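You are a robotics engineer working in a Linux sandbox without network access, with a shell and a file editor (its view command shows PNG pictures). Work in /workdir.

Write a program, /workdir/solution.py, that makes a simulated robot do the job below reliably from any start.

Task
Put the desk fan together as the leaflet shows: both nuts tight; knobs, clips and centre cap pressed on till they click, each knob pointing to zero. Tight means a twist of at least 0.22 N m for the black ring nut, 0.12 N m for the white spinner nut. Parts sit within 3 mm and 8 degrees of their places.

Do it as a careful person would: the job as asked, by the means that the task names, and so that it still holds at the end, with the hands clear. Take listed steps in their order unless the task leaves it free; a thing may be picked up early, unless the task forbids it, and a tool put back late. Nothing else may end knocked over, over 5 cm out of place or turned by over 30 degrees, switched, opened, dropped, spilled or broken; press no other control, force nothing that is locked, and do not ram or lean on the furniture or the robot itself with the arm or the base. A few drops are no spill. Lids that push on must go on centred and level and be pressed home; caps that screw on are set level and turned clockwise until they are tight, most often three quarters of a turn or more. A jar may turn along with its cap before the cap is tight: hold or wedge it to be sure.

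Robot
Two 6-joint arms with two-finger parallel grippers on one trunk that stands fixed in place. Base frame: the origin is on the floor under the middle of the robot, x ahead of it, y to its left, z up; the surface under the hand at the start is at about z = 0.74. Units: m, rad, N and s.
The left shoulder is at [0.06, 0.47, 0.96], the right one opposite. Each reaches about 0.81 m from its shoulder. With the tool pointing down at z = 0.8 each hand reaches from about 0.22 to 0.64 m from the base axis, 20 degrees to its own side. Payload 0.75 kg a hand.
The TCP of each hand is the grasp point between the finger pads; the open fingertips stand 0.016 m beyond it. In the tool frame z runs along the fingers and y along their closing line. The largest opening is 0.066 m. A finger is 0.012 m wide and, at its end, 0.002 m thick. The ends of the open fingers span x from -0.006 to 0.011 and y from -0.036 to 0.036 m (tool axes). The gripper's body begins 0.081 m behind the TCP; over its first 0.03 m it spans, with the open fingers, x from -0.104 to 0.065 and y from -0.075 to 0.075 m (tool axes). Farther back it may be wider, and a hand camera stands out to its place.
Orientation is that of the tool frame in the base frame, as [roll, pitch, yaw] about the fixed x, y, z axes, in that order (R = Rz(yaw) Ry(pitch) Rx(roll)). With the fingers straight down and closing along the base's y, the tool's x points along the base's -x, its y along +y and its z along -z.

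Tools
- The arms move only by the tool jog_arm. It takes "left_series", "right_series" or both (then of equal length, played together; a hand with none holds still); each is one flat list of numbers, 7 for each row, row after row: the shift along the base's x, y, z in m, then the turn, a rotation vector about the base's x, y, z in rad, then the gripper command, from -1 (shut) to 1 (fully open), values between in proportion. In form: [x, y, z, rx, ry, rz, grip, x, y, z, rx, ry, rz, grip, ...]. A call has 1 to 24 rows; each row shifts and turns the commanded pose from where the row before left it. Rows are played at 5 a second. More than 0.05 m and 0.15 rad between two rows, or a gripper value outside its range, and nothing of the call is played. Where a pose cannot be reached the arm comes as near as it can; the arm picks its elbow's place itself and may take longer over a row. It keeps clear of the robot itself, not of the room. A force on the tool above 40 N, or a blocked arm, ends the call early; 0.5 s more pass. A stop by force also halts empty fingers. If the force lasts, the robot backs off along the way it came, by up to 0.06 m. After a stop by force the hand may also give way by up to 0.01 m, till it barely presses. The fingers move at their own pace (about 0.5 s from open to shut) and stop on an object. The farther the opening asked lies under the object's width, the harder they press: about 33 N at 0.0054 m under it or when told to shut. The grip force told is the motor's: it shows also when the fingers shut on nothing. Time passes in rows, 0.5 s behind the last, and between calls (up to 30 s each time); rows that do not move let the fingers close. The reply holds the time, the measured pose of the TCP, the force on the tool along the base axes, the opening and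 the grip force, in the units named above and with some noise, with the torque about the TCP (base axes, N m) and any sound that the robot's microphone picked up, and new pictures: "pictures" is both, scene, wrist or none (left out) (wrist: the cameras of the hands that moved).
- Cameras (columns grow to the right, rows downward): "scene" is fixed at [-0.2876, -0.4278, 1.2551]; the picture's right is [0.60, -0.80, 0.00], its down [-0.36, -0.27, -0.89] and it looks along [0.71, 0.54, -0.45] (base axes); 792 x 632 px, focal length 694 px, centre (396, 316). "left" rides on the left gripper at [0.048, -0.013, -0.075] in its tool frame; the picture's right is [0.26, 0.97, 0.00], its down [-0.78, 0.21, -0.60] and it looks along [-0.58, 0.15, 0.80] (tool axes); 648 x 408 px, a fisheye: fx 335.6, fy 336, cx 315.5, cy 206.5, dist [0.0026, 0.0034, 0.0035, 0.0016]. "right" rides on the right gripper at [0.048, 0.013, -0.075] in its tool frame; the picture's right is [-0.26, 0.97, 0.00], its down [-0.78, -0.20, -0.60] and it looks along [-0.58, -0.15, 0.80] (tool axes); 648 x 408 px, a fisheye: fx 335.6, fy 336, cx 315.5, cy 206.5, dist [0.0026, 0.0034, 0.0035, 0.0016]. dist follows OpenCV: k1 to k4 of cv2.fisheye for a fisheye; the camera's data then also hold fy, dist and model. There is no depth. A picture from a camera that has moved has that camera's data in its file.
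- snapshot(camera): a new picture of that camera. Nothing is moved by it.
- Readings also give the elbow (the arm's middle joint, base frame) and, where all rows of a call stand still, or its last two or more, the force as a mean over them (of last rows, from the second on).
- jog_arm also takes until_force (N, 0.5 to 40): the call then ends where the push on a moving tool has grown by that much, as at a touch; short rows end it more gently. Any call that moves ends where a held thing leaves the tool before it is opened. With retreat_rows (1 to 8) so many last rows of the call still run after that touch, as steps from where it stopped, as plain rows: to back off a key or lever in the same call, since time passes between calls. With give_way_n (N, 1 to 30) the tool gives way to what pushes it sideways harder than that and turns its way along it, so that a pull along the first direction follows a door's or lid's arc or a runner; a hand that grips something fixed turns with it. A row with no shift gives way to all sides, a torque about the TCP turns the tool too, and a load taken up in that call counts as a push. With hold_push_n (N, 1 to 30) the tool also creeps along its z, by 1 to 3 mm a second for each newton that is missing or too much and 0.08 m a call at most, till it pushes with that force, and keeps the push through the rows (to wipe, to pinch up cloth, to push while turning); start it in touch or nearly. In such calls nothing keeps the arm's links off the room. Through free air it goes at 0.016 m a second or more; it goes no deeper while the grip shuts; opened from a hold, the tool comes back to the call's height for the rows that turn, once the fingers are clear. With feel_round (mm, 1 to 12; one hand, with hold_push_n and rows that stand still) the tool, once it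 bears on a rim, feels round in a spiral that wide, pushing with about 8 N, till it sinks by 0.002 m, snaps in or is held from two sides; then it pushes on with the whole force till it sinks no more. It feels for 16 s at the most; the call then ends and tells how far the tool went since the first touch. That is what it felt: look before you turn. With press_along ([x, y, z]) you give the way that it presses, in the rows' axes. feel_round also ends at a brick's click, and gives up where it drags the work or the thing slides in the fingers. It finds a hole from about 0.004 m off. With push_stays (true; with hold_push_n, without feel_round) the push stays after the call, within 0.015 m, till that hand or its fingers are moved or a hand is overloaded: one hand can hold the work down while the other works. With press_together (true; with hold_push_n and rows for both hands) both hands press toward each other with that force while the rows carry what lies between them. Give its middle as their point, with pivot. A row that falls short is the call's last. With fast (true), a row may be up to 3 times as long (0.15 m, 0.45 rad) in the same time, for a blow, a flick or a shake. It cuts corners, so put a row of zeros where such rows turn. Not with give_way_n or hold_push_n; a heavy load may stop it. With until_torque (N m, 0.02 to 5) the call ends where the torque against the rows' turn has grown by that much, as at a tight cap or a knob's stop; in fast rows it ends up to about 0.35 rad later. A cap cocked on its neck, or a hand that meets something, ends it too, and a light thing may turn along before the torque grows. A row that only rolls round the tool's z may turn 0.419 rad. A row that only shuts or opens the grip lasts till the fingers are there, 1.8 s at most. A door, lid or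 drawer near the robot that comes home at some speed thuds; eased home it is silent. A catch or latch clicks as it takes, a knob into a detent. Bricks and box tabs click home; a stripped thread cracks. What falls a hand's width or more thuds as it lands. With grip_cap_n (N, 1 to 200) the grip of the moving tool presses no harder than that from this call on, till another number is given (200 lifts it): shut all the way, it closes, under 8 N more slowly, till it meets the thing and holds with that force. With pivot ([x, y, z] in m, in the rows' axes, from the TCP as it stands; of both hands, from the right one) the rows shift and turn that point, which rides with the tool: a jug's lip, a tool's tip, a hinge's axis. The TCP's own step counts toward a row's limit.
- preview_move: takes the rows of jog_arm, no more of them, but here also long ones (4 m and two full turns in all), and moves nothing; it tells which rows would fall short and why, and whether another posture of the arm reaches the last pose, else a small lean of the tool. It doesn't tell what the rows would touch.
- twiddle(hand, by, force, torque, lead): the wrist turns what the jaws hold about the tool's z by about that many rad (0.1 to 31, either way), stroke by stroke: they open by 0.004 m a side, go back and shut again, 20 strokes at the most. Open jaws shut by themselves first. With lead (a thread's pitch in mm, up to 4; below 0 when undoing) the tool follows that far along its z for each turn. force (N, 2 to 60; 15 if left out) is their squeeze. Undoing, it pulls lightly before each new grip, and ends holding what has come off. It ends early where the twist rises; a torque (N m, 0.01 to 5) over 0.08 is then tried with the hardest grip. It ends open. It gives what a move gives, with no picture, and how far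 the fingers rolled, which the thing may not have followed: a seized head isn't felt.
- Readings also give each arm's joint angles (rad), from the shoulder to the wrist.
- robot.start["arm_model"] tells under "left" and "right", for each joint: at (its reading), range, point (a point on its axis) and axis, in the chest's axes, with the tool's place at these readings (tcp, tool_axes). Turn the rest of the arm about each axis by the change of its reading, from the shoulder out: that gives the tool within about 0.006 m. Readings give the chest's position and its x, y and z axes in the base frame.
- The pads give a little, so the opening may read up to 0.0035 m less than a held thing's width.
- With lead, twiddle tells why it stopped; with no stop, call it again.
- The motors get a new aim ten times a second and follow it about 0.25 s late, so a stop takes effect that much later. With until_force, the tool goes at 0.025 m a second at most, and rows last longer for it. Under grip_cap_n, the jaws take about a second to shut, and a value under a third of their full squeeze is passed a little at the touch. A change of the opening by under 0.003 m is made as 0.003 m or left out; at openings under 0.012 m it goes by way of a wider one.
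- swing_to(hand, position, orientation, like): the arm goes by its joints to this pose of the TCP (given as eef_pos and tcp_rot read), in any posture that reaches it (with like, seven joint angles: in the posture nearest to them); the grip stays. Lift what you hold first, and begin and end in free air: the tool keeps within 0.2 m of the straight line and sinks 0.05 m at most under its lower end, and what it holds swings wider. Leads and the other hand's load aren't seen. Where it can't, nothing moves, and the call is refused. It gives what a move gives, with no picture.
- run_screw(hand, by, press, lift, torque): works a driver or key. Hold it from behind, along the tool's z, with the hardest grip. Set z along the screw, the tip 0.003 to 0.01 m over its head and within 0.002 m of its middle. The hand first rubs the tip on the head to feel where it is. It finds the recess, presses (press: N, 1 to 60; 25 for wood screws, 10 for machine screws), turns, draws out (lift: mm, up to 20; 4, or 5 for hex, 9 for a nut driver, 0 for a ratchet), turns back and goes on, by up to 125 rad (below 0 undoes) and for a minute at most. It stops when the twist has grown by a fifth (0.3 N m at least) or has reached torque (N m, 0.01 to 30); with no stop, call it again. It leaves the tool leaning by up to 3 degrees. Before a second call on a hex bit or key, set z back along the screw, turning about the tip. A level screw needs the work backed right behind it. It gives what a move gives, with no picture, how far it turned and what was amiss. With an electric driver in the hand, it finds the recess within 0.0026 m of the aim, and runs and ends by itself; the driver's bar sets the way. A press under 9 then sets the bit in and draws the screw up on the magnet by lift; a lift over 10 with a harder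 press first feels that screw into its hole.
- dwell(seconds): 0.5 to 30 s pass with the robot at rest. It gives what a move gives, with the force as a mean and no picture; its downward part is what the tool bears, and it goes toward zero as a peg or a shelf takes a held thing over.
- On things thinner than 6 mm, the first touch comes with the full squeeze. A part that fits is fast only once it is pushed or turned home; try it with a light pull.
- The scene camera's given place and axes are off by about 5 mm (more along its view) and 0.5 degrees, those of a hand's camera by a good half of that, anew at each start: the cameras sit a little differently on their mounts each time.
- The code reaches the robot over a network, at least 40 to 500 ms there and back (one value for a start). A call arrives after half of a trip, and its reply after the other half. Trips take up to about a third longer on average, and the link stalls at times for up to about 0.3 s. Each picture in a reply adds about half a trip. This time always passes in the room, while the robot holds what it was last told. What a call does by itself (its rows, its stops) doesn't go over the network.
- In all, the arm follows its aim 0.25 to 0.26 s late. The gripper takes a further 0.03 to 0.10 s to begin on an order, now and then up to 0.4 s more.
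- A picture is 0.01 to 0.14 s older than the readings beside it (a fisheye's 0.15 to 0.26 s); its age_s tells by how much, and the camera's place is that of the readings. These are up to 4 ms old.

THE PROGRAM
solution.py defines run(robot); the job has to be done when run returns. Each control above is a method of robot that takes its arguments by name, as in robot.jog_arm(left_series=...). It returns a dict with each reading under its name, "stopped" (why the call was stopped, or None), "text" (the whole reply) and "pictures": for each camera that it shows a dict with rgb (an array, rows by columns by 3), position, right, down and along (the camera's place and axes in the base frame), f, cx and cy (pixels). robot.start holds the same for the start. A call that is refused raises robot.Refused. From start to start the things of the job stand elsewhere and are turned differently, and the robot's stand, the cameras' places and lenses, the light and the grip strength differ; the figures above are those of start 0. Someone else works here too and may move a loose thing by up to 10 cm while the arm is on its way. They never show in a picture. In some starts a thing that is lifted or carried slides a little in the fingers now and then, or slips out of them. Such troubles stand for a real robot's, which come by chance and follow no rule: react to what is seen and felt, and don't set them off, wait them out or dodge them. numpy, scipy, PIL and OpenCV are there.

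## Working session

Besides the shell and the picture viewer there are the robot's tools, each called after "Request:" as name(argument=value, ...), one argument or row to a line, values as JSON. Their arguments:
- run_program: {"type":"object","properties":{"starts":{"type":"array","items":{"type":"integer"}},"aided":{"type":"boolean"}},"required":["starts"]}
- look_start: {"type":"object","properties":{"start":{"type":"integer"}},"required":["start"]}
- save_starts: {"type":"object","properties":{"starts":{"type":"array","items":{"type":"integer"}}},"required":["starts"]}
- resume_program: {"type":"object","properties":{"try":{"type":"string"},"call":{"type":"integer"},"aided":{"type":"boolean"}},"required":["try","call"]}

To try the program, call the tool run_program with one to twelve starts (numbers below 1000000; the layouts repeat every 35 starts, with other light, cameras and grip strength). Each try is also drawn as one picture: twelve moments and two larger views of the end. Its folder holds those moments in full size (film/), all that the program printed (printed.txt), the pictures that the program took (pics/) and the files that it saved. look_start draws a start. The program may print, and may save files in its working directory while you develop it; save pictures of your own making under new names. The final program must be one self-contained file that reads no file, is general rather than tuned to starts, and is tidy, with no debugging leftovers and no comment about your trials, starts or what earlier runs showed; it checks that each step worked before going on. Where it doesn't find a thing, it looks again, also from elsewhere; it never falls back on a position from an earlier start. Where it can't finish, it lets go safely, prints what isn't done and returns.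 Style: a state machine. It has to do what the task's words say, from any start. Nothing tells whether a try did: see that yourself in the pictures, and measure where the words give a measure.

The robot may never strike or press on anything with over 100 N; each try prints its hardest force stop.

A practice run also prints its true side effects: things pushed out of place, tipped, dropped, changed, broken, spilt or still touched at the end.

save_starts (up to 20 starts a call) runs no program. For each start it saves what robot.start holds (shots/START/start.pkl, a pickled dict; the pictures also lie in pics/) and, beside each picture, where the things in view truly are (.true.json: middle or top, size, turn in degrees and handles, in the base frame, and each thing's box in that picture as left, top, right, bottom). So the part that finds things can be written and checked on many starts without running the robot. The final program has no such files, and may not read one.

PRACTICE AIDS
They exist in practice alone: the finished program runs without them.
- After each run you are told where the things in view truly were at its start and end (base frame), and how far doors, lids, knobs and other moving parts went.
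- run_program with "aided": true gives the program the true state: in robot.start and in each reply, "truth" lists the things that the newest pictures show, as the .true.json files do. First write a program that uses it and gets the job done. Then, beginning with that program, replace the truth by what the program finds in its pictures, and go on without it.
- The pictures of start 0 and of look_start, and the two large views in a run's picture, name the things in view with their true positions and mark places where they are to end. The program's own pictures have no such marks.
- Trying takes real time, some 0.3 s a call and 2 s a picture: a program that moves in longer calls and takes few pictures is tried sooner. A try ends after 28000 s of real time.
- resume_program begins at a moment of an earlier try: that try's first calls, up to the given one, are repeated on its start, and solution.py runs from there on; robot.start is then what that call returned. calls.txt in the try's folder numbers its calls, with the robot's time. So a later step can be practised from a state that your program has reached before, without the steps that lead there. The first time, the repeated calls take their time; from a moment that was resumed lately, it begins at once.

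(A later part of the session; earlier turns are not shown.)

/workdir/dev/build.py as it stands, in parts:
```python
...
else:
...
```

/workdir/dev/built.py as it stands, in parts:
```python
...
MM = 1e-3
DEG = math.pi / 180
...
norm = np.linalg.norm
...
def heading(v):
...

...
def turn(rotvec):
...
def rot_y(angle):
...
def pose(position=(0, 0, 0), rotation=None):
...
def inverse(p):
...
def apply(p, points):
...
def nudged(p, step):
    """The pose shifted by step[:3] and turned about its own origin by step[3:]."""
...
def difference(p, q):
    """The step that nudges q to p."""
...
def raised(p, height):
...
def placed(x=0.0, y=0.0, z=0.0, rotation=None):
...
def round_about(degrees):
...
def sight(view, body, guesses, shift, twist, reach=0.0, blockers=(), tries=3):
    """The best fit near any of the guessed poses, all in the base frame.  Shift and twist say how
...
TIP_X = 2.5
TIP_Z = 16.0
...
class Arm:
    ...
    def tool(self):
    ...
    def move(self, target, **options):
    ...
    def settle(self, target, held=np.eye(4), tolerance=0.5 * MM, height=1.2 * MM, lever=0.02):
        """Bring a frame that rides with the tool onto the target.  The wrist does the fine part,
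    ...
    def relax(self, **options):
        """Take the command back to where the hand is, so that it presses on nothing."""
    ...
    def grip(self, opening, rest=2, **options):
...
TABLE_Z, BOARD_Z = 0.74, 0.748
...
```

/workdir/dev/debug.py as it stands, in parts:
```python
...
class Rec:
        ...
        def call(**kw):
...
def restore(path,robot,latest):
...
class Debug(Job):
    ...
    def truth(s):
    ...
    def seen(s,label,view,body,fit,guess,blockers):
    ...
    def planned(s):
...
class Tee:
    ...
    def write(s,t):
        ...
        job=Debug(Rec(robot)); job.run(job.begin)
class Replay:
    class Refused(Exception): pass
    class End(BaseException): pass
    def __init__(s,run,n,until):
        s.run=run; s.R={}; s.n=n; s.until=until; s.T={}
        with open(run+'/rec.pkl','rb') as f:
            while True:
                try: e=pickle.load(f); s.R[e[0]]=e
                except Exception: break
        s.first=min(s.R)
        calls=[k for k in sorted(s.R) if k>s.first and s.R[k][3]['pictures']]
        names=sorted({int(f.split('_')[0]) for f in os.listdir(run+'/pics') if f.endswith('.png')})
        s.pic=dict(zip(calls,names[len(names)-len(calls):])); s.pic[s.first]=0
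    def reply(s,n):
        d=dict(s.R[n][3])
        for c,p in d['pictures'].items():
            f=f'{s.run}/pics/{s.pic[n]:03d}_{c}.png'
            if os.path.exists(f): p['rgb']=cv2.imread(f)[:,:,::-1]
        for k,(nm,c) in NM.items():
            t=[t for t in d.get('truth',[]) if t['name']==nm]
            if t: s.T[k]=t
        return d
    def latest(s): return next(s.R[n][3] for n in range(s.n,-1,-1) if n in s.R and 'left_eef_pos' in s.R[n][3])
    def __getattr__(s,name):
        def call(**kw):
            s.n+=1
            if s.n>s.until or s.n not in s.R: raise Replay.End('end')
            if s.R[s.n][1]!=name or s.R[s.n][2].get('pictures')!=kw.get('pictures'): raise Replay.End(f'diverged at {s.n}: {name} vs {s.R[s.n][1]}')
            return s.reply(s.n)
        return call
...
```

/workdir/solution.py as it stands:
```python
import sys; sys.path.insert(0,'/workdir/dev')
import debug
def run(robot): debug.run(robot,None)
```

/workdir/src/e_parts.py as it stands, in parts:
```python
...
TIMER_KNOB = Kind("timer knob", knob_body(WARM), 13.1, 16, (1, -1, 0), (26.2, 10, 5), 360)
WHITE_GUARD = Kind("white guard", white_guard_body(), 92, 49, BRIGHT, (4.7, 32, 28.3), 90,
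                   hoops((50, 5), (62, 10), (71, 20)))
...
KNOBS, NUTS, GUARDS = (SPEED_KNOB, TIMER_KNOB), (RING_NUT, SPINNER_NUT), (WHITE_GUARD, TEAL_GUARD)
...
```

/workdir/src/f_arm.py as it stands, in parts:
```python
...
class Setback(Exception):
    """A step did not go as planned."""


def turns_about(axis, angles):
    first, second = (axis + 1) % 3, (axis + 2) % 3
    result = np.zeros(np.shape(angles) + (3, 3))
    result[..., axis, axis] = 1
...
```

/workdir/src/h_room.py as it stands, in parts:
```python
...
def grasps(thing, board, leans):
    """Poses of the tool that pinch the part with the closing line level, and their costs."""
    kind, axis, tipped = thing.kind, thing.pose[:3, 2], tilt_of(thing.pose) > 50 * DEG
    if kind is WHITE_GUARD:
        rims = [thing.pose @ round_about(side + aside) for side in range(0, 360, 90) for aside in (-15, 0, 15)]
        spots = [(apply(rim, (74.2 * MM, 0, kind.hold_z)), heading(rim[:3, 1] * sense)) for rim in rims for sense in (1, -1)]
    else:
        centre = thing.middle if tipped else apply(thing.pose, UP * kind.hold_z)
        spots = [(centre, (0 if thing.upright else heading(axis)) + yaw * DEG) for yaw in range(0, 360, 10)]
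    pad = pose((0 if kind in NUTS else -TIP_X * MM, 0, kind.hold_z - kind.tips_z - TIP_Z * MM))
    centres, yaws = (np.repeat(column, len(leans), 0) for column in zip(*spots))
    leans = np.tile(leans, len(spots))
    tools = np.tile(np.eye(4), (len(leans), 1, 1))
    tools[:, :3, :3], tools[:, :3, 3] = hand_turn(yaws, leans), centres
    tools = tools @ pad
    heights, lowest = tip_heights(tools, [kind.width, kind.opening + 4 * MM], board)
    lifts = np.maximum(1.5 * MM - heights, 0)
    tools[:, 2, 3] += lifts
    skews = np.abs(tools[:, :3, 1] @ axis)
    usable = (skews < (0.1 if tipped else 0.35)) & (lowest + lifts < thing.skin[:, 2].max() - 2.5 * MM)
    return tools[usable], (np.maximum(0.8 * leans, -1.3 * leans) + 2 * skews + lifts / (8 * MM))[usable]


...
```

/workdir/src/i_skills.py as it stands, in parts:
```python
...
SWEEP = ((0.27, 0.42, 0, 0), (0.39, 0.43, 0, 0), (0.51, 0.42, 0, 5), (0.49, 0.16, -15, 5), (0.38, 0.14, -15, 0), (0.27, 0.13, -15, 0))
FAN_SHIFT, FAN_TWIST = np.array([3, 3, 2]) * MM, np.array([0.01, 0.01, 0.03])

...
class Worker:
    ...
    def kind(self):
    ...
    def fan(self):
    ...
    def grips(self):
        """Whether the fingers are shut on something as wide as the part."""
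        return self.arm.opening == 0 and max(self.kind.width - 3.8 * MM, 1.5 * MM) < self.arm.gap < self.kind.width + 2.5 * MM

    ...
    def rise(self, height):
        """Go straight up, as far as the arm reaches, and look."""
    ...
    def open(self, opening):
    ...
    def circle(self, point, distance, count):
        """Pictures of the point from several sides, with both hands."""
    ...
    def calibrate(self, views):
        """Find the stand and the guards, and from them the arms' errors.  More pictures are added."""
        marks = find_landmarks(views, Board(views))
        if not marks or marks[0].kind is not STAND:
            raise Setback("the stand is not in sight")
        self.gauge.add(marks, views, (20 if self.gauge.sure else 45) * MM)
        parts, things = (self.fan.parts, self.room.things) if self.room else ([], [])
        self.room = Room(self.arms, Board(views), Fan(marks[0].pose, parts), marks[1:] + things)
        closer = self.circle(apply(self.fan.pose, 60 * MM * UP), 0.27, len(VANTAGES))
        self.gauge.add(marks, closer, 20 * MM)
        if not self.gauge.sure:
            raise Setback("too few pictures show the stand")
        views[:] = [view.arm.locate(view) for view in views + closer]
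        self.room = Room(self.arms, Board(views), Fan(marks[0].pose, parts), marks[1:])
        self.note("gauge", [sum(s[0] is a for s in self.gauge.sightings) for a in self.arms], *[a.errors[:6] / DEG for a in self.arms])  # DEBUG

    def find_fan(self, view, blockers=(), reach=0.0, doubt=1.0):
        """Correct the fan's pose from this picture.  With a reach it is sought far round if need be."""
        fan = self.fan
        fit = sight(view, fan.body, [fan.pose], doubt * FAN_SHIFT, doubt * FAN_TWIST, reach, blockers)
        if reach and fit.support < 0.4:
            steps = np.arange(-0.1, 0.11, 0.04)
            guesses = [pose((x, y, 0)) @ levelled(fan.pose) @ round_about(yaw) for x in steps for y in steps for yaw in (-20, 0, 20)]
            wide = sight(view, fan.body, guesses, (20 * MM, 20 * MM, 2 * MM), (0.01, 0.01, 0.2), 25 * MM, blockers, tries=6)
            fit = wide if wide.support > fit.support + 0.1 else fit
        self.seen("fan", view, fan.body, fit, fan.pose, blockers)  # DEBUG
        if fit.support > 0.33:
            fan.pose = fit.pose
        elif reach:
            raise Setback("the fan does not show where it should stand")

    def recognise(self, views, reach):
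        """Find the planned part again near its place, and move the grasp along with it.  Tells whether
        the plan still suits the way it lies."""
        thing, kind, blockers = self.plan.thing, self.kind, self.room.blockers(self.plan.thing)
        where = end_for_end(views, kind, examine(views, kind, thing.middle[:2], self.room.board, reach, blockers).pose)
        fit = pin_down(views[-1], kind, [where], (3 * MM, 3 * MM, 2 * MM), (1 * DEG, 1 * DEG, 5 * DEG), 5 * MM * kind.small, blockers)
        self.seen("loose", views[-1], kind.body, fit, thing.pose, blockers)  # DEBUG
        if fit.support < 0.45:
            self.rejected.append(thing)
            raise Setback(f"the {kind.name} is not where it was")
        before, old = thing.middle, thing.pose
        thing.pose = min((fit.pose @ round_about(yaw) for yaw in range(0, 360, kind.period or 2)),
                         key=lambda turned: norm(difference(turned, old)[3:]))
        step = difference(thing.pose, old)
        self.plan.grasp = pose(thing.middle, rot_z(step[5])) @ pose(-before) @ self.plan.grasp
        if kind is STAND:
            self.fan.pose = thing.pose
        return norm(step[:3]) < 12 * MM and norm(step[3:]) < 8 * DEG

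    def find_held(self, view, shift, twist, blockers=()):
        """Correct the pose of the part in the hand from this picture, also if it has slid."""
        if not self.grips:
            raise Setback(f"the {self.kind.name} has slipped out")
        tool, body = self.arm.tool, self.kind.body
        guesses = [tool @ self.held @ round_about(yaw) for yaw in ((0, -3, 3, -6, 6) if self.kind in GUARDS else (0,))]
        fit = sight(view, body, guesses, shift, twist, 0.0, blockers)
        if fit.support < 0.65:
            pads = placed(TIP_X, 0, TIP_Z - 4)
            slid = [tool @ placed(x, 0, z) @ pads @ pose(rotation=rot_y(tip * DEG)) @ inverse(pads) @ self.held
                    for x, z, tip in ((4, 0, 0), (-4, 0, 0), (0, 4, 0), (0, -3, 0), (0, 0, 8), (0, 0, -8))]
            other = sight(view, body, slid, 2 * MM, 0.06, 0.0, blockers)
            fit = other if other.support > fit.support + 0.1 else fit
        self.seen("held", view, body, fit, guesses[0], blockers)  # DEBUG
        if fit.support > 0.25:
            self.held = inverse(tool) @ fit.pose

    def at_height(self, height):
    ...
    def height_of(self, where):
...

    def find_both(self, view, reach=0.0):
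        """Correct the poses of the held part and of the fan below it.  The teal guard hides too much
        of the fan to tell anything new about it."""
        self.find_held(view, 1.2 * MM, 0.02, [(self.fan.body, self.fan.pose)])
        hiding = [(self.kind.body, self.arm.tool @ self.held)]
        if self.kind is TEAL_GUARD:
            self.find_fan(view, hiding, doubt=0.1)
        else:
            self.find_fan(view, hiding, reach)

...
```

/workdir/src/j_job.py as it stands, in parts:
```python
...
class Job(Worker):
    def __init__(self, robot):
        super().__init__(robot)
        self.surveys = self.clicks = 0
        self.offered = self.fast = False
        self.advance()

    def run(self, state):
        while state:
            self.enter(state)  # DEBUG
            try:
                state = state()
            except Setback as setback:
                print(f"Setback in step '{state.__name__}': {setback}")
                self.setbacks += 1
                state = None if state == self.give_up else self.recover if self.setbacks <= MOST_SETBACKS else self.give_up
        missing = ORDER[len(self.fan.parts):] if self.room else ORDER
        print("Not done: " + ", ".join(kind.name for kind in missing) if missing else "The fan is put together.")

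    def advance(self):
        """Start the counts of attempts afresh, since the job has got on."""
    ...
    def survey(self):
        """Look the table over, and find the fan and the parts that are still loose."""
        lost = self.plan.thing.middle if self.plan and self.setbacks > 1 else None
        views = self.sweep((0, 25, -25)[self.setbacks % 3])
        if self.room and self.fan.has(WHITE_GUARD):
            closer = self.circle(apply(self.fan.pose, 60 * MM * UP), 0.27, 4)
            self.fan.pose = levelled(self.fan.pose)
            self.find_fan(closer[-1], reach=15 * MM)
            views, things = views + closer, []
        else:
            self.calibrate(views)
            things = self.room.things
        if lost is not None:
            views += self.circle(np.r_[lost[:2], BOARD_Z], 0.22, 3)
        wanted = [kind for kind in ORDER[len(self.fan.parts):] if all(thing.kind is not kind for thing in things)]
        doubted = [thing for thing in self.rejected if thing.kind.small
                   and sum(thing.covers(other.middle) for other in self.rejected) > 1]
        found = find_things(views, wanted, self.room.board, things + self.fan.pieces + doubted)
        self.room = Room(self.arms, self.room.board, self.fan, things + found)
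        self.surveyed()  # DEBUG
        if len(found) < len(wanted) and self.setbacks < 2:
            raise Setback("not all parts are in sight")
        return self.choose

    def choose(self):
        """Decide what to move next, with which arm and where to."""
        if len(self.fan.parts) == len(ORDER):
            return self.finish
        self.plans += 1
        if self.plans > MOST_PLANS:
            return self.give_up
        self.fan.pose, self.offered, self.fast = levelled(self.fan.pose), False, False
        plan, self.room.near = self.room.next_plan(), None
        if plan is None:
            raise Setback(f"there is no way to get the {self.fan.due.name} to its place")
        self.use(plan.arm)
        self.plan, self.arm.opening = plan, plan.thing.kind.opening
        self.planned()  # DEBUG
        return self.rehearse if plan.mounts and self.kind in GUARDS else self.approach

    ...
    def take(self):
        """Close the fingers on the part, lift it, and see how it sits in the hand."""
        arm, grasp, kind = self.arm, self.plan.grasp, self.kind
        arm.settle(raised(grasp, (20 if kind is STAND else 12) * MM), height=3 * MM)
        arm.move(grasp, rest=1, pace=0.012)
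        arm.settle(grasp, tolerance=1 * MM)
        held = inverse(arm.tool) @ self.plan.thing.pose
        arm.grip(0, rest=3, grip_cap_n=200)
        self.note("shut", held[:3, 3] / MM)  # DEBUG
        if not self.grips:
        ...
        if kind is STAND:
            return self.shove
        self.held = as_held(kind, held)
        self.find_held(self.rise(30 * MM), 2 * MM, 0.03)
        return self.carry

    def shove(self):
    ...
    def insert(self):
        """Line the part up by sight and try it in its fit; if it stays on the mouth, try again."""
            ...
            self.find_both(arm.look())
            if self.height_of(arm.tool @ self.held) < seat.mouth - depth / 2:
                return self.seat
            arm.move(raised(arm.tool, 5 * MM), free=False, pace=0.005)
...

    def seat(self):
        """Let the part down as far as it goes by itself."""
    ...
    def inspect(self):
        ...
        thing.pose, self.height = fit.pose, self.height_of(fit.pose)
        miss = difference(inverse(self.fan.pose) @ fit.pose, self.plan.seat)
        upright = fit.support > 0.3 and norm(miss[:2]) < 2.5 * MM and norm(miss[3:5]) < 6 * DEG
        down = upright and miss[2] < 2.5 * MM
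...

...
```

```bash
cd /workdir && cat runs/017_start24/solution.py; cat runs/017_start24/printed.txt | cut -c1-250 | head -20; python - <<'E'
import sys; sys.path.insert(0,'dev')
import debug
r=debug.Replay('runs/035_start24',0,10**9)
for n in range(165,182):
    e=r.R[n]; d=e[3]
    if 'left_eef_pos' in d: print(n,e[1],{k:v for k,v in e[2].items() if 'series' not in k},len(e[2].get('left_series',[]))//7,e[2].get('left_series',[0])[-1],d['time_s'],d['left_eef_pos'],d['left_finger_gap'],d['left_gripper_force'],r.pic.get(n))
E
```

```text
import sys; sys.path.insert(0,'/workdir/dev')
from xp import *
def run(robot):
    x=X(robot); x.load('k1',True); x.arms['right'].opening=FULL_GAP; x.park(x.arms['right']); a=x.arms['left']; x.link.call('snapshot',camera='scene')
    S=x.tp('stand'); S[2,3]=0.748; W=x.tp('white guard'); W[2,3]=0.748; C=[]
    for ang in np.arange(4)*90*DEG:
        for side in(1,-1):
            G=top_grip(0.0363-0.008,ang+side*90*DEG,0,*(along(ang)[:2]*0.0742))
            for k in range(4):
                seat=placed(0,0,87.8)@round_about(90*k)
                C.append((min(a.slack(a.joints_for(P@G)) for P in(W,pose([0,0,.06])@W,S@seat,pose([0,0,.07])@S@seat)),side,ang/DEG,k,G,seat))
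    C.sort(key=lambda c:-c[0]); print([c[:4] for c in C[:6]]); _,_,_,_,G,seat=C[0]
    held=x.pick(a,'white guard',W,G,0.02,h=0.04,hover=0.014); x.tt(a,'white guard')
    T=lambda h:pose([0,0,h])@S@seat
    v=a.view(x.travel(a,T(0.07)@inverse(held),z=0.97,look=True)); st=BODIES['stand']
    S,held=x.both(a,'white guard',held,S,st,seat,'high',v=v,reach=20,sd=(.001,.001,.001,.02,.02,.02))
    x.settle(a,T(0.062),held,height=.004,tolerance=.001); x.settle(a,T(0.024),held,height=.003,tolerance=.001,quiet=False)
    S,held=x.both(a,'white guard',held,S,st,seat,'mid',sd=(.001,.001,.001,.02,.02,.02))
    x.settle(a,T(0.008),held,height=.0015,tolerance=.0004,quiet=False)
    S,held=x.both(a,'white guard',held,S,st,seat,'low',sd=(.001,.001,.001,.02,.02,.02))
    x.settle(a,T(0.008),held,height=.0015,tolerance=.0004,quiet=False)
    x.keep=(S,held,seat); x.save('w1')
    a.move(T(0.0)@inverse(held),free=False,rest=2,pace=0.002); x.say(a,'down'); print(difference(a.tool@held,T(0))*U)
    S,held=x.both(a,'white guard',held,S,st,seat,'down',sd=(.001,.001,.001,.02,.02,.02))
    a.grip(0.016,look=True); x.say(a,'open','white guard'); a.move(pose([0,0,0.03])@a.tool,rest=2,look=True); x.say(a,'up','white guard','stand'); x.save('w2')
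[(np.float64(0.48798505288062244), -1, np.float64(0.0), 2), (np.float64(0.4818906139065041), 1, np.float64(0.0), 2), (np.float64(0.4818906139065041), 1, np.float64(0.0), 3), (np.float64(0.33835992219020694), -1, np.float64(270.0), 3), (np.float64(0.2
  refit white guard [ 1.52  0.27 -0.25  0.02  0.03 -0.39] 0.9 262
   settle 5 [-0.26  0.38 -2.85  0.19 -0.15  0.24]
   settle 7 [-0.55  0.32  0.73 -0.04  0.02  0.24]
[18] shut t=251.7 p=[482.61 235.26 791.9 ] F=[-6.9, 2.8, 2.5] M=[-0.12, -0.3, 0.0] gap=3.4 gf=31.1 
  inhand [-1.01  1.49  4.79 -3.71  0.54 -1.15] 0.81 222 held [  0.94 -72.14  48.38]
      ('white guard', [([0.554, 0.228, 0.798], 178.0, 4)])
   high dS [ 0.48  0.99 -0.22  0.15  0.12 -0.61] 0.49 284 part-seat [-4.06  0.76 69.53 -0.15 -0.28  0.66] 0.8 224 [([0.355, 0.019, 0.929], 91.0, 1)]
   settle 4 [-0.33 -0.66  2.14 -0.18  0.11 -0.08]
   mid dS [-0.01  0.21 -0.29  0.02  0.01 -0.21] 0.56 283 part-seat [ 0.4   0.48 22.03  0.29 -0.21  0.35] 0.82 215 [([0.36, 0.018, 0.882], 91.0, 0)]
   settle 7 [ 0.93 -0.29  0.72 -0.01 -0.22  0.12]
   low dS [ 0.67 -0.15 -0.47  0.06 -0.27  0.7 ] 0.56 262 part-seat [-1.17  0.4   7.76 -0.25  0.44 -0.8 ] 0.81 199 [([0.359, 0.018, 0.867], 91.0, 0)]
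   settle 4 [-0.27 -0.11  0.26 -0.05  0.25  0.18]
saved w1 at call 43
[44] down t=293.1 p=[362.45  92.97 879.79] F=[0.6, 0.0, 3.2] M=[0.13, 0.19, -0.05] gap=3.4 gf=30.9 
[ 0.38 -0.26  0.78 -0.02 -0.13  0.01]
   down dS [-0.14  0.03  0.16 -0.07  0.04 -0.17] 0.56 248 part-seat [ 0.46 -0.58  0.96 -0.37 -0.07  0.07] 0.78 162 [([0.36, 0.017, 0.861], 91.0, 1)]
[46] open t=295.3 p=[360.92  91.82 878.83] F=[-1.6, 2.2, 2.4] M=[-0.02, 0.07, 0.03] gap=16.3 gf=0.0 
      white guard [([0.36, 0.017, 0.86], 91.0, 0)]
[47] up t=297.2 p=[360.74  88.31 910.28] F=[2.1, -1.1, -4.7] M=[-0.23, -0.12, 0.02] gap=16.3 gf=0.1 
165 jog_arm {'pictures': 'wrist'} 19 -0.43333333333333335 461.1 [0.3747, 0.0826, 0.8886] 0.019 0.1 198
166 jog_arm {'pictures': 'wrist'} 13 -0.43333333333333335 464.9 [0.5103, 0.239, 0.8719] 0.019 0.1 199
167 jog_arm {'pictures': 'wrist'} 10 -0.43333333333333335 468.4 [0.5807, 0.3016, 0.8288] 0.019 0.0 201
168 jog_arm {} 5 -0.43333333333333335 471.3 [0.5794, 0.2961, 0.8048] 0.019 0.0 None
169 jog_arm {} 3 -0.43333333333333335 472.7 [0.5792, 0.298, 0.8024] 0.019 0.0 None
170 jog_arm {} 3 -0.43333333333333335 474.1 [0.5797, 0.2982, 0.8004] 0.019 0.2 None
171 jog_arm {} 4 -0.43333333333333335 475.7 [0.5819, 0.2949, 0.8054] 0.019 0.0 None
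172 jog_arm {} 3 -0.43333333333333335 477.1 [0.5803, 0.2985, 0.807] 0.019 0.0 None
173 jog_arm {} 3 -0.43333333333333335 478.4 [0.5802, 0.2972, 0.8039] 0.019 0.1 None
174 jog_arm {} 3 -0.43333333333333335 479.8 [0.5807, 0.2979, 0.8044] 0.019 0.0 None
175 jog_arm {} 5 -0.43333333333333335 481.6 [0.5796, 0.2983, 0.7895] 0.019 0.0 None
176 jog_arm {} 4 -0.43333333333333335 483.2 [0.5807, 0.298, 0.7927] 0.019 0.0 None
177 jog_arm {'grip_cap_n': 200} 4 -1.0 485.0 [0.5806, 0.2981, 0.7929] 0.0008 31.1 None
178 jog_arm {} 1 -1.0 486.1 [0.5813, 0.298, 0.7932] 0.0008 31.2 None
179 jog_arm {'grip_cap_n': 200} 3 -0.6727272727272727 487.4 [0.5813, 0.298, 0.7932] 0.0106 0.0 None
180 jog_arm {'pictures': 'wrist'} 5 -0.6727272727272727 489.2 [0.5811, 0.2985, 0.8235] 0.0106 0.0 214
181 jog_arm {'pictures': 'wrist'} 18 1.0 494.1 [0.2676, 0.4199, 0.9985] 0.0657 0.1 215
```

```bash
cd /workdir && cat >> dev/debug.py <<'E'
E
python - <<'E'
s=open('/workdir/dev/debug.py').read()
s=s.replace("class Replay:","""def resumed(robot,snap):
    rec=Rec(robot,int(os.path.basename(snap)[:4])); job,state,rec.T=restore(snap,rec,robot.start); return job
class Replay:""")
open('/workdir/dev/debug.py','w').write(s)
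E
ls runs/035_start24/snap | grep -E "016|017"; python dev/build.py lib
cat > solution.py <<'E'
import sys; sys.path.insert(0,'/workdir/dev')
from debug import *
def run(robot):
    j=resumed(robot,'/workdir/runs/035_start24/snap/0167_take.pkl'); a=j.arm; th=j.plan.thing; G=j.plan.grasp
    print('grasp in guard',(inverse(th.pose)@G)[:3,3]*1e3)
    a.grip(0,rest=3); print('empty gap',a.gap*1e3); a.grip(0.019)
    for aside,dz in ((0,0),(0,-2),(7.5,0),(-7.5,0),(15,0),(3.7,0),(0,-4)):
        g=raised(th.pose@round_about(aside)@inverse(th.pose)@G,dz*MM)
        a.settle(raised(g,12*MM),height=3*MM); a.move(g,rest=1,pace=.012); a.settle(g,tolerance=1*MM)
        held=inverse(a.tool)@th.pose
        r=a.grip(0,rest=3,look=True); g1=a.gap; n=j.link.robot.n
        v=j.rise(25*MM); j.link.call('snapshot',camera='left')
        best=None
        for t in (0,4,8,12):
            P=placed(TIP_X,0,TIP_Z-4); s=np.sign(held[1,3])
            gs=a.tool@P@pose(rotation=turn((s*t*DEG,0,0)))@inverse(P)@held
            f=sight(v,th.kind.body,[gs],2*MM,0.03)
            if best is None or f.support>best.support: best=f
        j.seen('held',v,th.kind.body,best,a.tool@held,())
        print(n,aside,dz,'gap',g1*1e3,a.gap*1e3,'held',held[:3,3]*1e3,j.truth())
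        a.move(raised(a.tool,-25*MM),free=False,rest=1,pace=.006); a.relax(); a.grip(.019); v=j.rise(35*MM)
        old=th.pose; j.recognise([v],10*MM); G=j.plan.grasp
E
```

```text
0160_let_go.pkl
0162_inspect.pkl
0163_choose.pkl
0164_rehearse.pkl
0165_approach.pkl
0167_take.pkl
0177_recover.pkl
```

Request:
resume_program(
  try="runs/035_start24",
  call=167,
  aided=true,
)

```text
start 24: the program ran to its end; ended at 668 s after 121 calls; force stops 0; side effects: none; picture: runs/036_start24/film.png
truly, at the start (base frame, m): desk fan stand middle [0.477, 0.057, 0.82], turned -90.0 degrees; small white guard middle [0.554, 0.227, 0.772], turned 176.0 degrees; hub spacer middle [0.297, 0.185, 0.752], turned -97.0 degrees; small orange propeller middle [0.341, 0.354, 0.758], turned 61.0 degrees; small teal guard middle [0.478, -0.245, 0.77], turned -6.0 degrees; black speed knob middle [0.59, -0.01, 0.756], turned -152.0 degrees; red timer knob middle [0.332, -0.313, 0.756], turned -63.0 degrees; black ring nut middle [0.563, 0.362, 0.753], turned -2.0 degrees; white spinner nut middle [0.472, 0.455, 0.752], turned 17.0 degrees; rim clip middle [0.298, -0.093, 0.754], turned 169.0 degrees; rim clip middle [0.333, 0.179, 0.754], turned -149.0 degrees; rim clip middle [0.342, -0.105, 0.754], turned -62.0 degrees; rim clip middle [0.298, -0.162, 0.754], turned -155.0 degrees; centre cap middle [0.329, -0.252, 0.755], turned 24.0 degrees; grey work board middle [0.444, 0.057, 0.744], turned -90.0 degrees
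truly, at the end (base frame, m): desk fan stand middle [0.338, 0.004, 0.82], turned -86.0 degrees; small white guard middle [0.562, 0.241, 0.772], turned 179.0 degrees; small orange propeller middle [0.341, 0.353, 0.758], turned 61.0 degrees; small teal guard middle [0.478, -0.245, 0.77], turned -6.0 degrees; black speed knob middle [0.291, 0.033, 0.777], turned -84.0 degrees; red timer knob middle [0.296, -0.031, 0.777], turned -85.0 degrees; black ring nut middle [0.563, 0.362, 0.753], turned -2.0 degrees; white spinner nut middle [0.472, 0.455, 0.752], turned 15.0 degrees; rim clip middle [0.298, -0.094, 0.754], turned 169.0 degrees; rim clip middle [0.333, 0.178, 0.754], turned -149.0 degrees; rim clip middle [0.342, -0.105, 0.754], turned -62.0 degrees; rim clip middle [0.298, -0.163, 0.754], turned -155.0 degrees; centre cap middle [0.329, -0.253, 0.755], turned 24.0 degrees; purple plug middle [0.543, 0.541, 0.746], turned 90.0 degrees; purple lead middle [0.662, 0.54, 0.743]; red plug middle [0.543, 0.583, 0.746], turned 90.0 degrees
grasp in guard [21.7 71.  44.3]
empty gap 0.0
[182]   held sup 0.86/222 d [ 1.9  3.4 -5.   2.9 -0.6 -0.4]  
180 0 0 gap 1.5 1.5 held [  2.1 -74.9  43.5] TRUE [556. 229. 792.] yaw 176.0 tilt 4
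[186]   loose sup 0.88/251 d [ 0.8  3.2 -0.2 -0.3  0.3 88.9] at [558.4 227.5 748.2] yaw 85 tilt 0 TRUE [554. 231. 772.] yaw 175.0 tilt 0
[204]   held sup 0.85/215 d [ 0.7  2.3 -2.1  0.6  0.3 -0.1]  
202 0 -2 gap 0.8 0.8 held [  2.1 -75.3  44.3] TRUE [556. 232. 796.] yaw 175.0 tilt 1
[208]   loose sup 0.87/253 d [ 1.1  0.9  0.2 -0.2  0.2 90.4] at [559.5 228.4 748.5] yaw 85 tilt 0 TRUE [555. 232. 772.] yaw 175.0 tilt 0
[217]   held sup 0.26/216 d [-0.4  1.2  1.9  1.5 -2.5  1.6]  
215 7.5 0 gap 0.8 0.8 held [  2.2 -74.   44.7] TRUE [566. 231. 797.] yaw -177.0 tilt 1
[221]   loose sup 0.89/272 d [   8.5   -0.6    0.2    0.4   -0.3 -172.2] at [568.  227.8 748.7] yaw -177 tilt 0 TRUE [563. 231. 772.] yaw -177.0 tilt 0
[239]   held sup 0.20/223 d [ 0.4  2.1 -3.1  2.1 -1.5 -0.3]  
237 -7.5 0 gap 0.8 0.8 held [  3.4 -73.5  45.8] TRUE [556. 236. 798.] yaw 175.0 tilt 1
[243]   loose sup 0.89/226 d [-8.7  6.1  0.   0.1 -0.1 -7.8] at [559.3 233.8 748.7] yaw -5 tilt 0 TRUE [555. 237. 772.] yaw 175.0 tilt 0
[252]   held sup 0.83/202 d [ 1.2 -0.2 -1.8  0.6  0.6  0.3]  
250 15 0 gap 3.0 2.7 held [  3.  -74.2  44.1] TRUE [557. 233. 797.] yaw 176.0 tilt 1
[256]   loose sup 0.89/264 d [ 0.2 -1.8 -0.2 -0.5  0.2 90.4] at [559.5 232.1 748.4] yaw 85 tilt 0 TRUE [555. 235. 772.] yaw 176.0 tilt 0
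[267]   held sup 0.70/226 d [ 5.4  1.3 -4.5  3.  -0.3  0.3]  
265 3.7 0 gap 1.5 1.5 held [  1.6 -73.7  44.3] TRUE [560. 235. 793.] yaw 180.0 tilt 4
[271]   loose sup 0.88/269 d [ 4.5  1.1 -0.   0.1  0.   3.4] at [564.  233.2 748.4] yaw -1 tilt 0 TRUE [559. 236. 772.] yaw 179.0 tilt 0
[284]   held sup 0.83/229 d [ 2.1  5.5 -9.8  6.3 -1.6  0.1]  
282 0 -4 gap 2.7 2.3 held [  3.3 -74.7  40.3] TRUE [562. 239. 790.] yaw 179.0 tilt 7
[288]   loose sup 0.87/252 d [ 2.2  4.5  0.2 -0.4  0.  89.9] at [566.1 237.7 748.6] yaw 89 tilt 0 TRUE [562. 241. 772.] yaw 179.0 tilt 0
```

```bash
cd /workdir && python - <<'E'
def sub(f,a,b,n=1):
    s=open('src/'+f).read(); assert s.count(a)>=1,(f,a); open('src/'+f,'w').write(s.replace(a,b) if n==0 else s.replace(a,b,n))
sub('e_parts.py','(4.7, 32, 28.3)','(4.2, 33, 29.8)')
sub('f_arm.py','''    """A step did not go as planned."""
''','''    """A step did not go as planned."""


class Lost(Setback):
    """What is known of the table no longer fits what is seen."""
''')
sub('i_skills.py','max(self.kind.width - 3.8 * MM, 1.5 * MM) < self.arm.gap < self.kind.width + 2.5 * MM','-3.8 * MM < self.arm.gap - self.kind.width < 2.5 * MM')
sub('i_skills.py','raise Setback("the stand is not in sight")','raise Lost("the stand is not in sight")')
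sub('i_skills.py','raise Setback("too few pictures','raise Lost("too few pictures')
sub('i_skills.py','raise Setback("the fan does not show','raise Lost("the fan does not show')
sub('i_skills.py','raise Setback(f"the {kind.name} is not where it was")','raise Lost(f"the {kind.name} is not where it was")')
sub('j_job.py','raise Setback("not all parts','raise Lost("not all parts')
sub('j_job.py','raise Setback(f"there is no way','raise Lost(f"there is no way')
sub('j_job.py','''                self.setbacks += 1
''','''                self.setbacks += 1
                self.lost |= isinstance(setback, Lost) or self.setbacks % 3 == 0
''')
sub('j_job.py','''        self.offered = self.fast = False
        self.advance()''','''        self.offered = self.fast = False
        self.lost = True
        self.advance()''')
sub('j_job.py','''        lost = self.plan.thing.middle if self.plan and self.setbacks > 1 else None
''','''        last_seen = self.plan.thing.middle if self.plan and self.setbacks > 1 else None
''')
sub('j_job.py','''        if lost is not None:
            views += self.circle(np.r_[lost[:2], BOARD_Z], 0.22, 3)''','''        if last_seen is not None:
            views += self.circle(np.r_[last_seen[:2], BOARD_Z], 0.22, 3)''')
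sub('j_job.py','''            raise Lost("not all parts are in sight")
''','''            raise Lost("not all parts are in sight")
        self.lost = False
''')
sub('j_job.py','''            self.rise(30 * MM)
        return self.survey
''','''            self.rise(30 * MM)
        return self.survey if self.lost else self.choose
''')
sub('h_room.py','''        spots = [(apply(rim, (74.2 * MM, 0, kind.hold_z)), heading(rim[:3, 1] * sense)) for rim in rims for sense in (1, -1)]
''','''        spots = [(apply(rim, (74.2 * MM, 0, kind.hold_z)), heading(rim[:3, 1] * sense), 0.4 * (number % 3 != 1))
                 for number, rim in enumerate(rims) for sense in (1, -1)]
''')
sub('h_room.py','+ yaw * DEG) for yaw in range(0, 360, 10)]','+ yaw * DEG, 0.0) for yaw in range(0, 360, 10)]')
sub('h_room.py','centres, yaws = (np','centres, yaws, costs = (np')
sub('h_room.py','(np.maximum(0.8 * leans, -1.3 * leans) + 2','(costs + np.maximum(0.8 * leans, -1.3 * leans) + 2')
sub('i_skills.py','''            pads = placed(TIP_X, 0, TIP_Z - 4)
            slid = [tool @ placed(x, 0, z) @ pads @ pose(rotation=rot_y(tip * DEG)) @ inverse(pads) @ self.held
                    for x, z, tip in ((4, 0, 0), (-4, 0, 0), (0, 4, 0), (0, -3, 0), (0, 0, 8), (0, 0, -8))]
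            other = sight(view, body, slid, 2 * MM, 0.06, 0.0, blockers)
''','''            pads = placed(TIP_X, 0, TIP_Z - 4)
            slid = [tool @ nudged(pads, step) @ inverse(pads) @ self.held for step in (RIM_SLIPS if self.kind is WHITE_GUARD else SLIPS)]
            other = sight(view, body, slid, 2 * MM, 0.06, 0.0, blockers)
''')
sub('i_skills.py','''FAN_SHIFT, FAN_TWIST''','''# Ways in which a part may have slid or swung between the pads: shifts and turns in the tool's frame.
SLIPS = np.array([(4, 0, 0, 0, 0, 0), (-4, 0, 0, 0, 0, 0), (0, 0, 4, 0, 0, 0), (0, 0, -3, 0, 0, 0),
                  (0, 0, 0, 0, 8, 0), (0, 0, 0, 0, -8, 0)]) * np.repeat([MM, DEG], 3)
RIM_SLIPS = np.r_[SLIPS, [(0, 0, 0, sag * DEG, 0, swing * DEG) for sag in (-10, -7, -4, 0, 4, 7, 10) for swing in (-4, 0, 4)]]
FAN_SHIFT, FAN_TWIST''')
sub('i_skills.py','''        if fit.support > 0.25:
            self.held = inverse(tool) @ fit.pose
''','''        if fit.support < (0.4 if self.kind in GUARDS else 0.25):
            raise Setback(f"the {self.kind.name} does not show between the fingers")
        self.held = inverse(tool) @ fit.pose
''')
sub('j_job.py','''            if self.height_of(arm.tool @ self.held) < seat.mouth - depth / 2:
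''','''            miss = self.off_seat(arm.tool @ self.held)
            if norm(miss[:2]) < 3 * MM and miss[2] < seat.mouth - seat.end - depth / 2:
''')
sub('j_job.py','miss = difference(inverse(self.fan.pose) @ fit.pose, self.plan.seat)','miss = self.off_seat(fit.pose)')
sub('j_job.py','fit.support > 0.3 and','fit.support > 0.42 and')
sub('i_skills.py','''    def find_both(''','''    def off_seat(self, where):
        """The step from the part's seat to this pose, in the stand's frame."""
        return difference(inverse(self.fan.pose) @ where, self.plan.seat)

    def find_both(''')
E
sed -i 's/^def resumed(robot,snap):/Job.lost=False\ndef resumed(robot,snap):/' dev/debug.py
python dev/build.py dev /workdir/runs/035_start24/snap/0163_choose.pkl
```

```text
(no output)
```

Request:
resume_program(
  try="runs/035_start24",
  call=163,
  aided=true,
)

```text
start 24: the program ran to its end; ended at 2125 s after 860 calls; force stops 0; side effects: none; picture: runs/037_start24/film.png
truly, at the start (base frame, m): desk fan stand middle [0.477, 0.057, 0.82], turned -90.0 degrees; small white guard middle [0.554, 0.227, 0.772], turned 176.0 degrees; hub spacer middle [0.297, 0.185, 0.752], turned -97.0 degrees; small orange propeller middle [0.341, 0.354, 0.758], turned 61.0 degrees; small teal guard middle [0.478, -0.245, 0.77], turned -6.0 degrees; black speed knob middle [0.59, -0.01, 0.756], turned -152.0 degrees; red timer knob middle [0.332, -0.313, 0.756], turned -63.0 degrees; black ring nut middle [0.563, 0.362, 0.753], turned -2.0 degrees; white spinner nut middle [0.472, 0.455, 0.752], turned 17.0 degrees; rim clip middle [0.298, -0.093, 0.754], turned 169.0 degrees; rim clip middle [0.333, 0.179, 0.754], turned -149.0 degrees; rim clip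 middle [0.342, -0.105, 0.754], turned -62.0 degrees; rim clip middle [0.298, -0.162, 0.754], turned -155.0 degrees; centre cap middle [0.329, -0.252, 0.755], turned 24.0 degrees; grey work board middle [0.444, 0.057, 0.744], turned -90.0 degrees
truly, at the end (base frame, m): desk fan stand middle [0.34, 0.007, 0.82], turned -84.0 degrees; small white guard middle [0.361, 0.01, 0.86], turned -172.0 degrees; small orange propeller middle [0.366, 0.013, 0.872], turned 31.0 degrees; small teal guard middle [0.361, 0.009, 0.894], turned 8.0 degrees; black speed knob middle [0.292, 0.034, 0.777], turned -82.0 degrees; red timer knob middle [0.299, -0.029, 0.777], turned -83.0 degrees; black ring nut middle [0.361, 0.01, 0.846], turned 102.0 degrees; white spinner nut middle [0.361, 0.01, 0.89], turned -101.0 degrees; rim clip middle [0.429, -0.04, 0.883], turned -38.0 degrees; rim clip middle [0.294, 0.06, 0.883], turned 178.0 degrees; rim clip middle [0.411, 0.077, 0.883], turned -49.0 degrees; rim clip middle [0.311, -0.058, 0.883], turned -107.0 degrees; centre cap middle [0.361, 0.009, 0.912], turned 13.0 degrees; purple plug middle [0.543, 0.541, 0.746], turned 90.0 degrees; red plug middle [0.543, 0.583, 0.746], turned 90.0 degrees; white plug middle [0.543, 0.625, 0.746], turned 90.0 degrees
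Setback in step 'approach': stopped in row 21 (right hand): the arm was blocked; the commanded pose is now the
Setback in step 'take': stopped in row 22 (right hand): the arm was blocked; the commanded pose is now the mea
Setback in step 'take': stopped in row 22 (right hand): the arm was blocked; the commanded pose is now the mea
Setback in step 'survey': stopped in row 14 (right hand): the arm was blocked; the commanded pose is now the m
Setback in step 'survey': stopped in row 16 (right hand): the arm was blocked; the commanded pose is now the m
Setback in step 'survey': stopped in row 23 (right hand): the arm was blocked; the commanded pose is now the m
Setback in step 'survey': stopped in row 13 (right hand): the arm was blocked; the commanded pose is now the m
Setback in step 'survey': stopped in row 15 (right hand): the arm was blocked; the commanded pose is now the m
The fan is put together.
```

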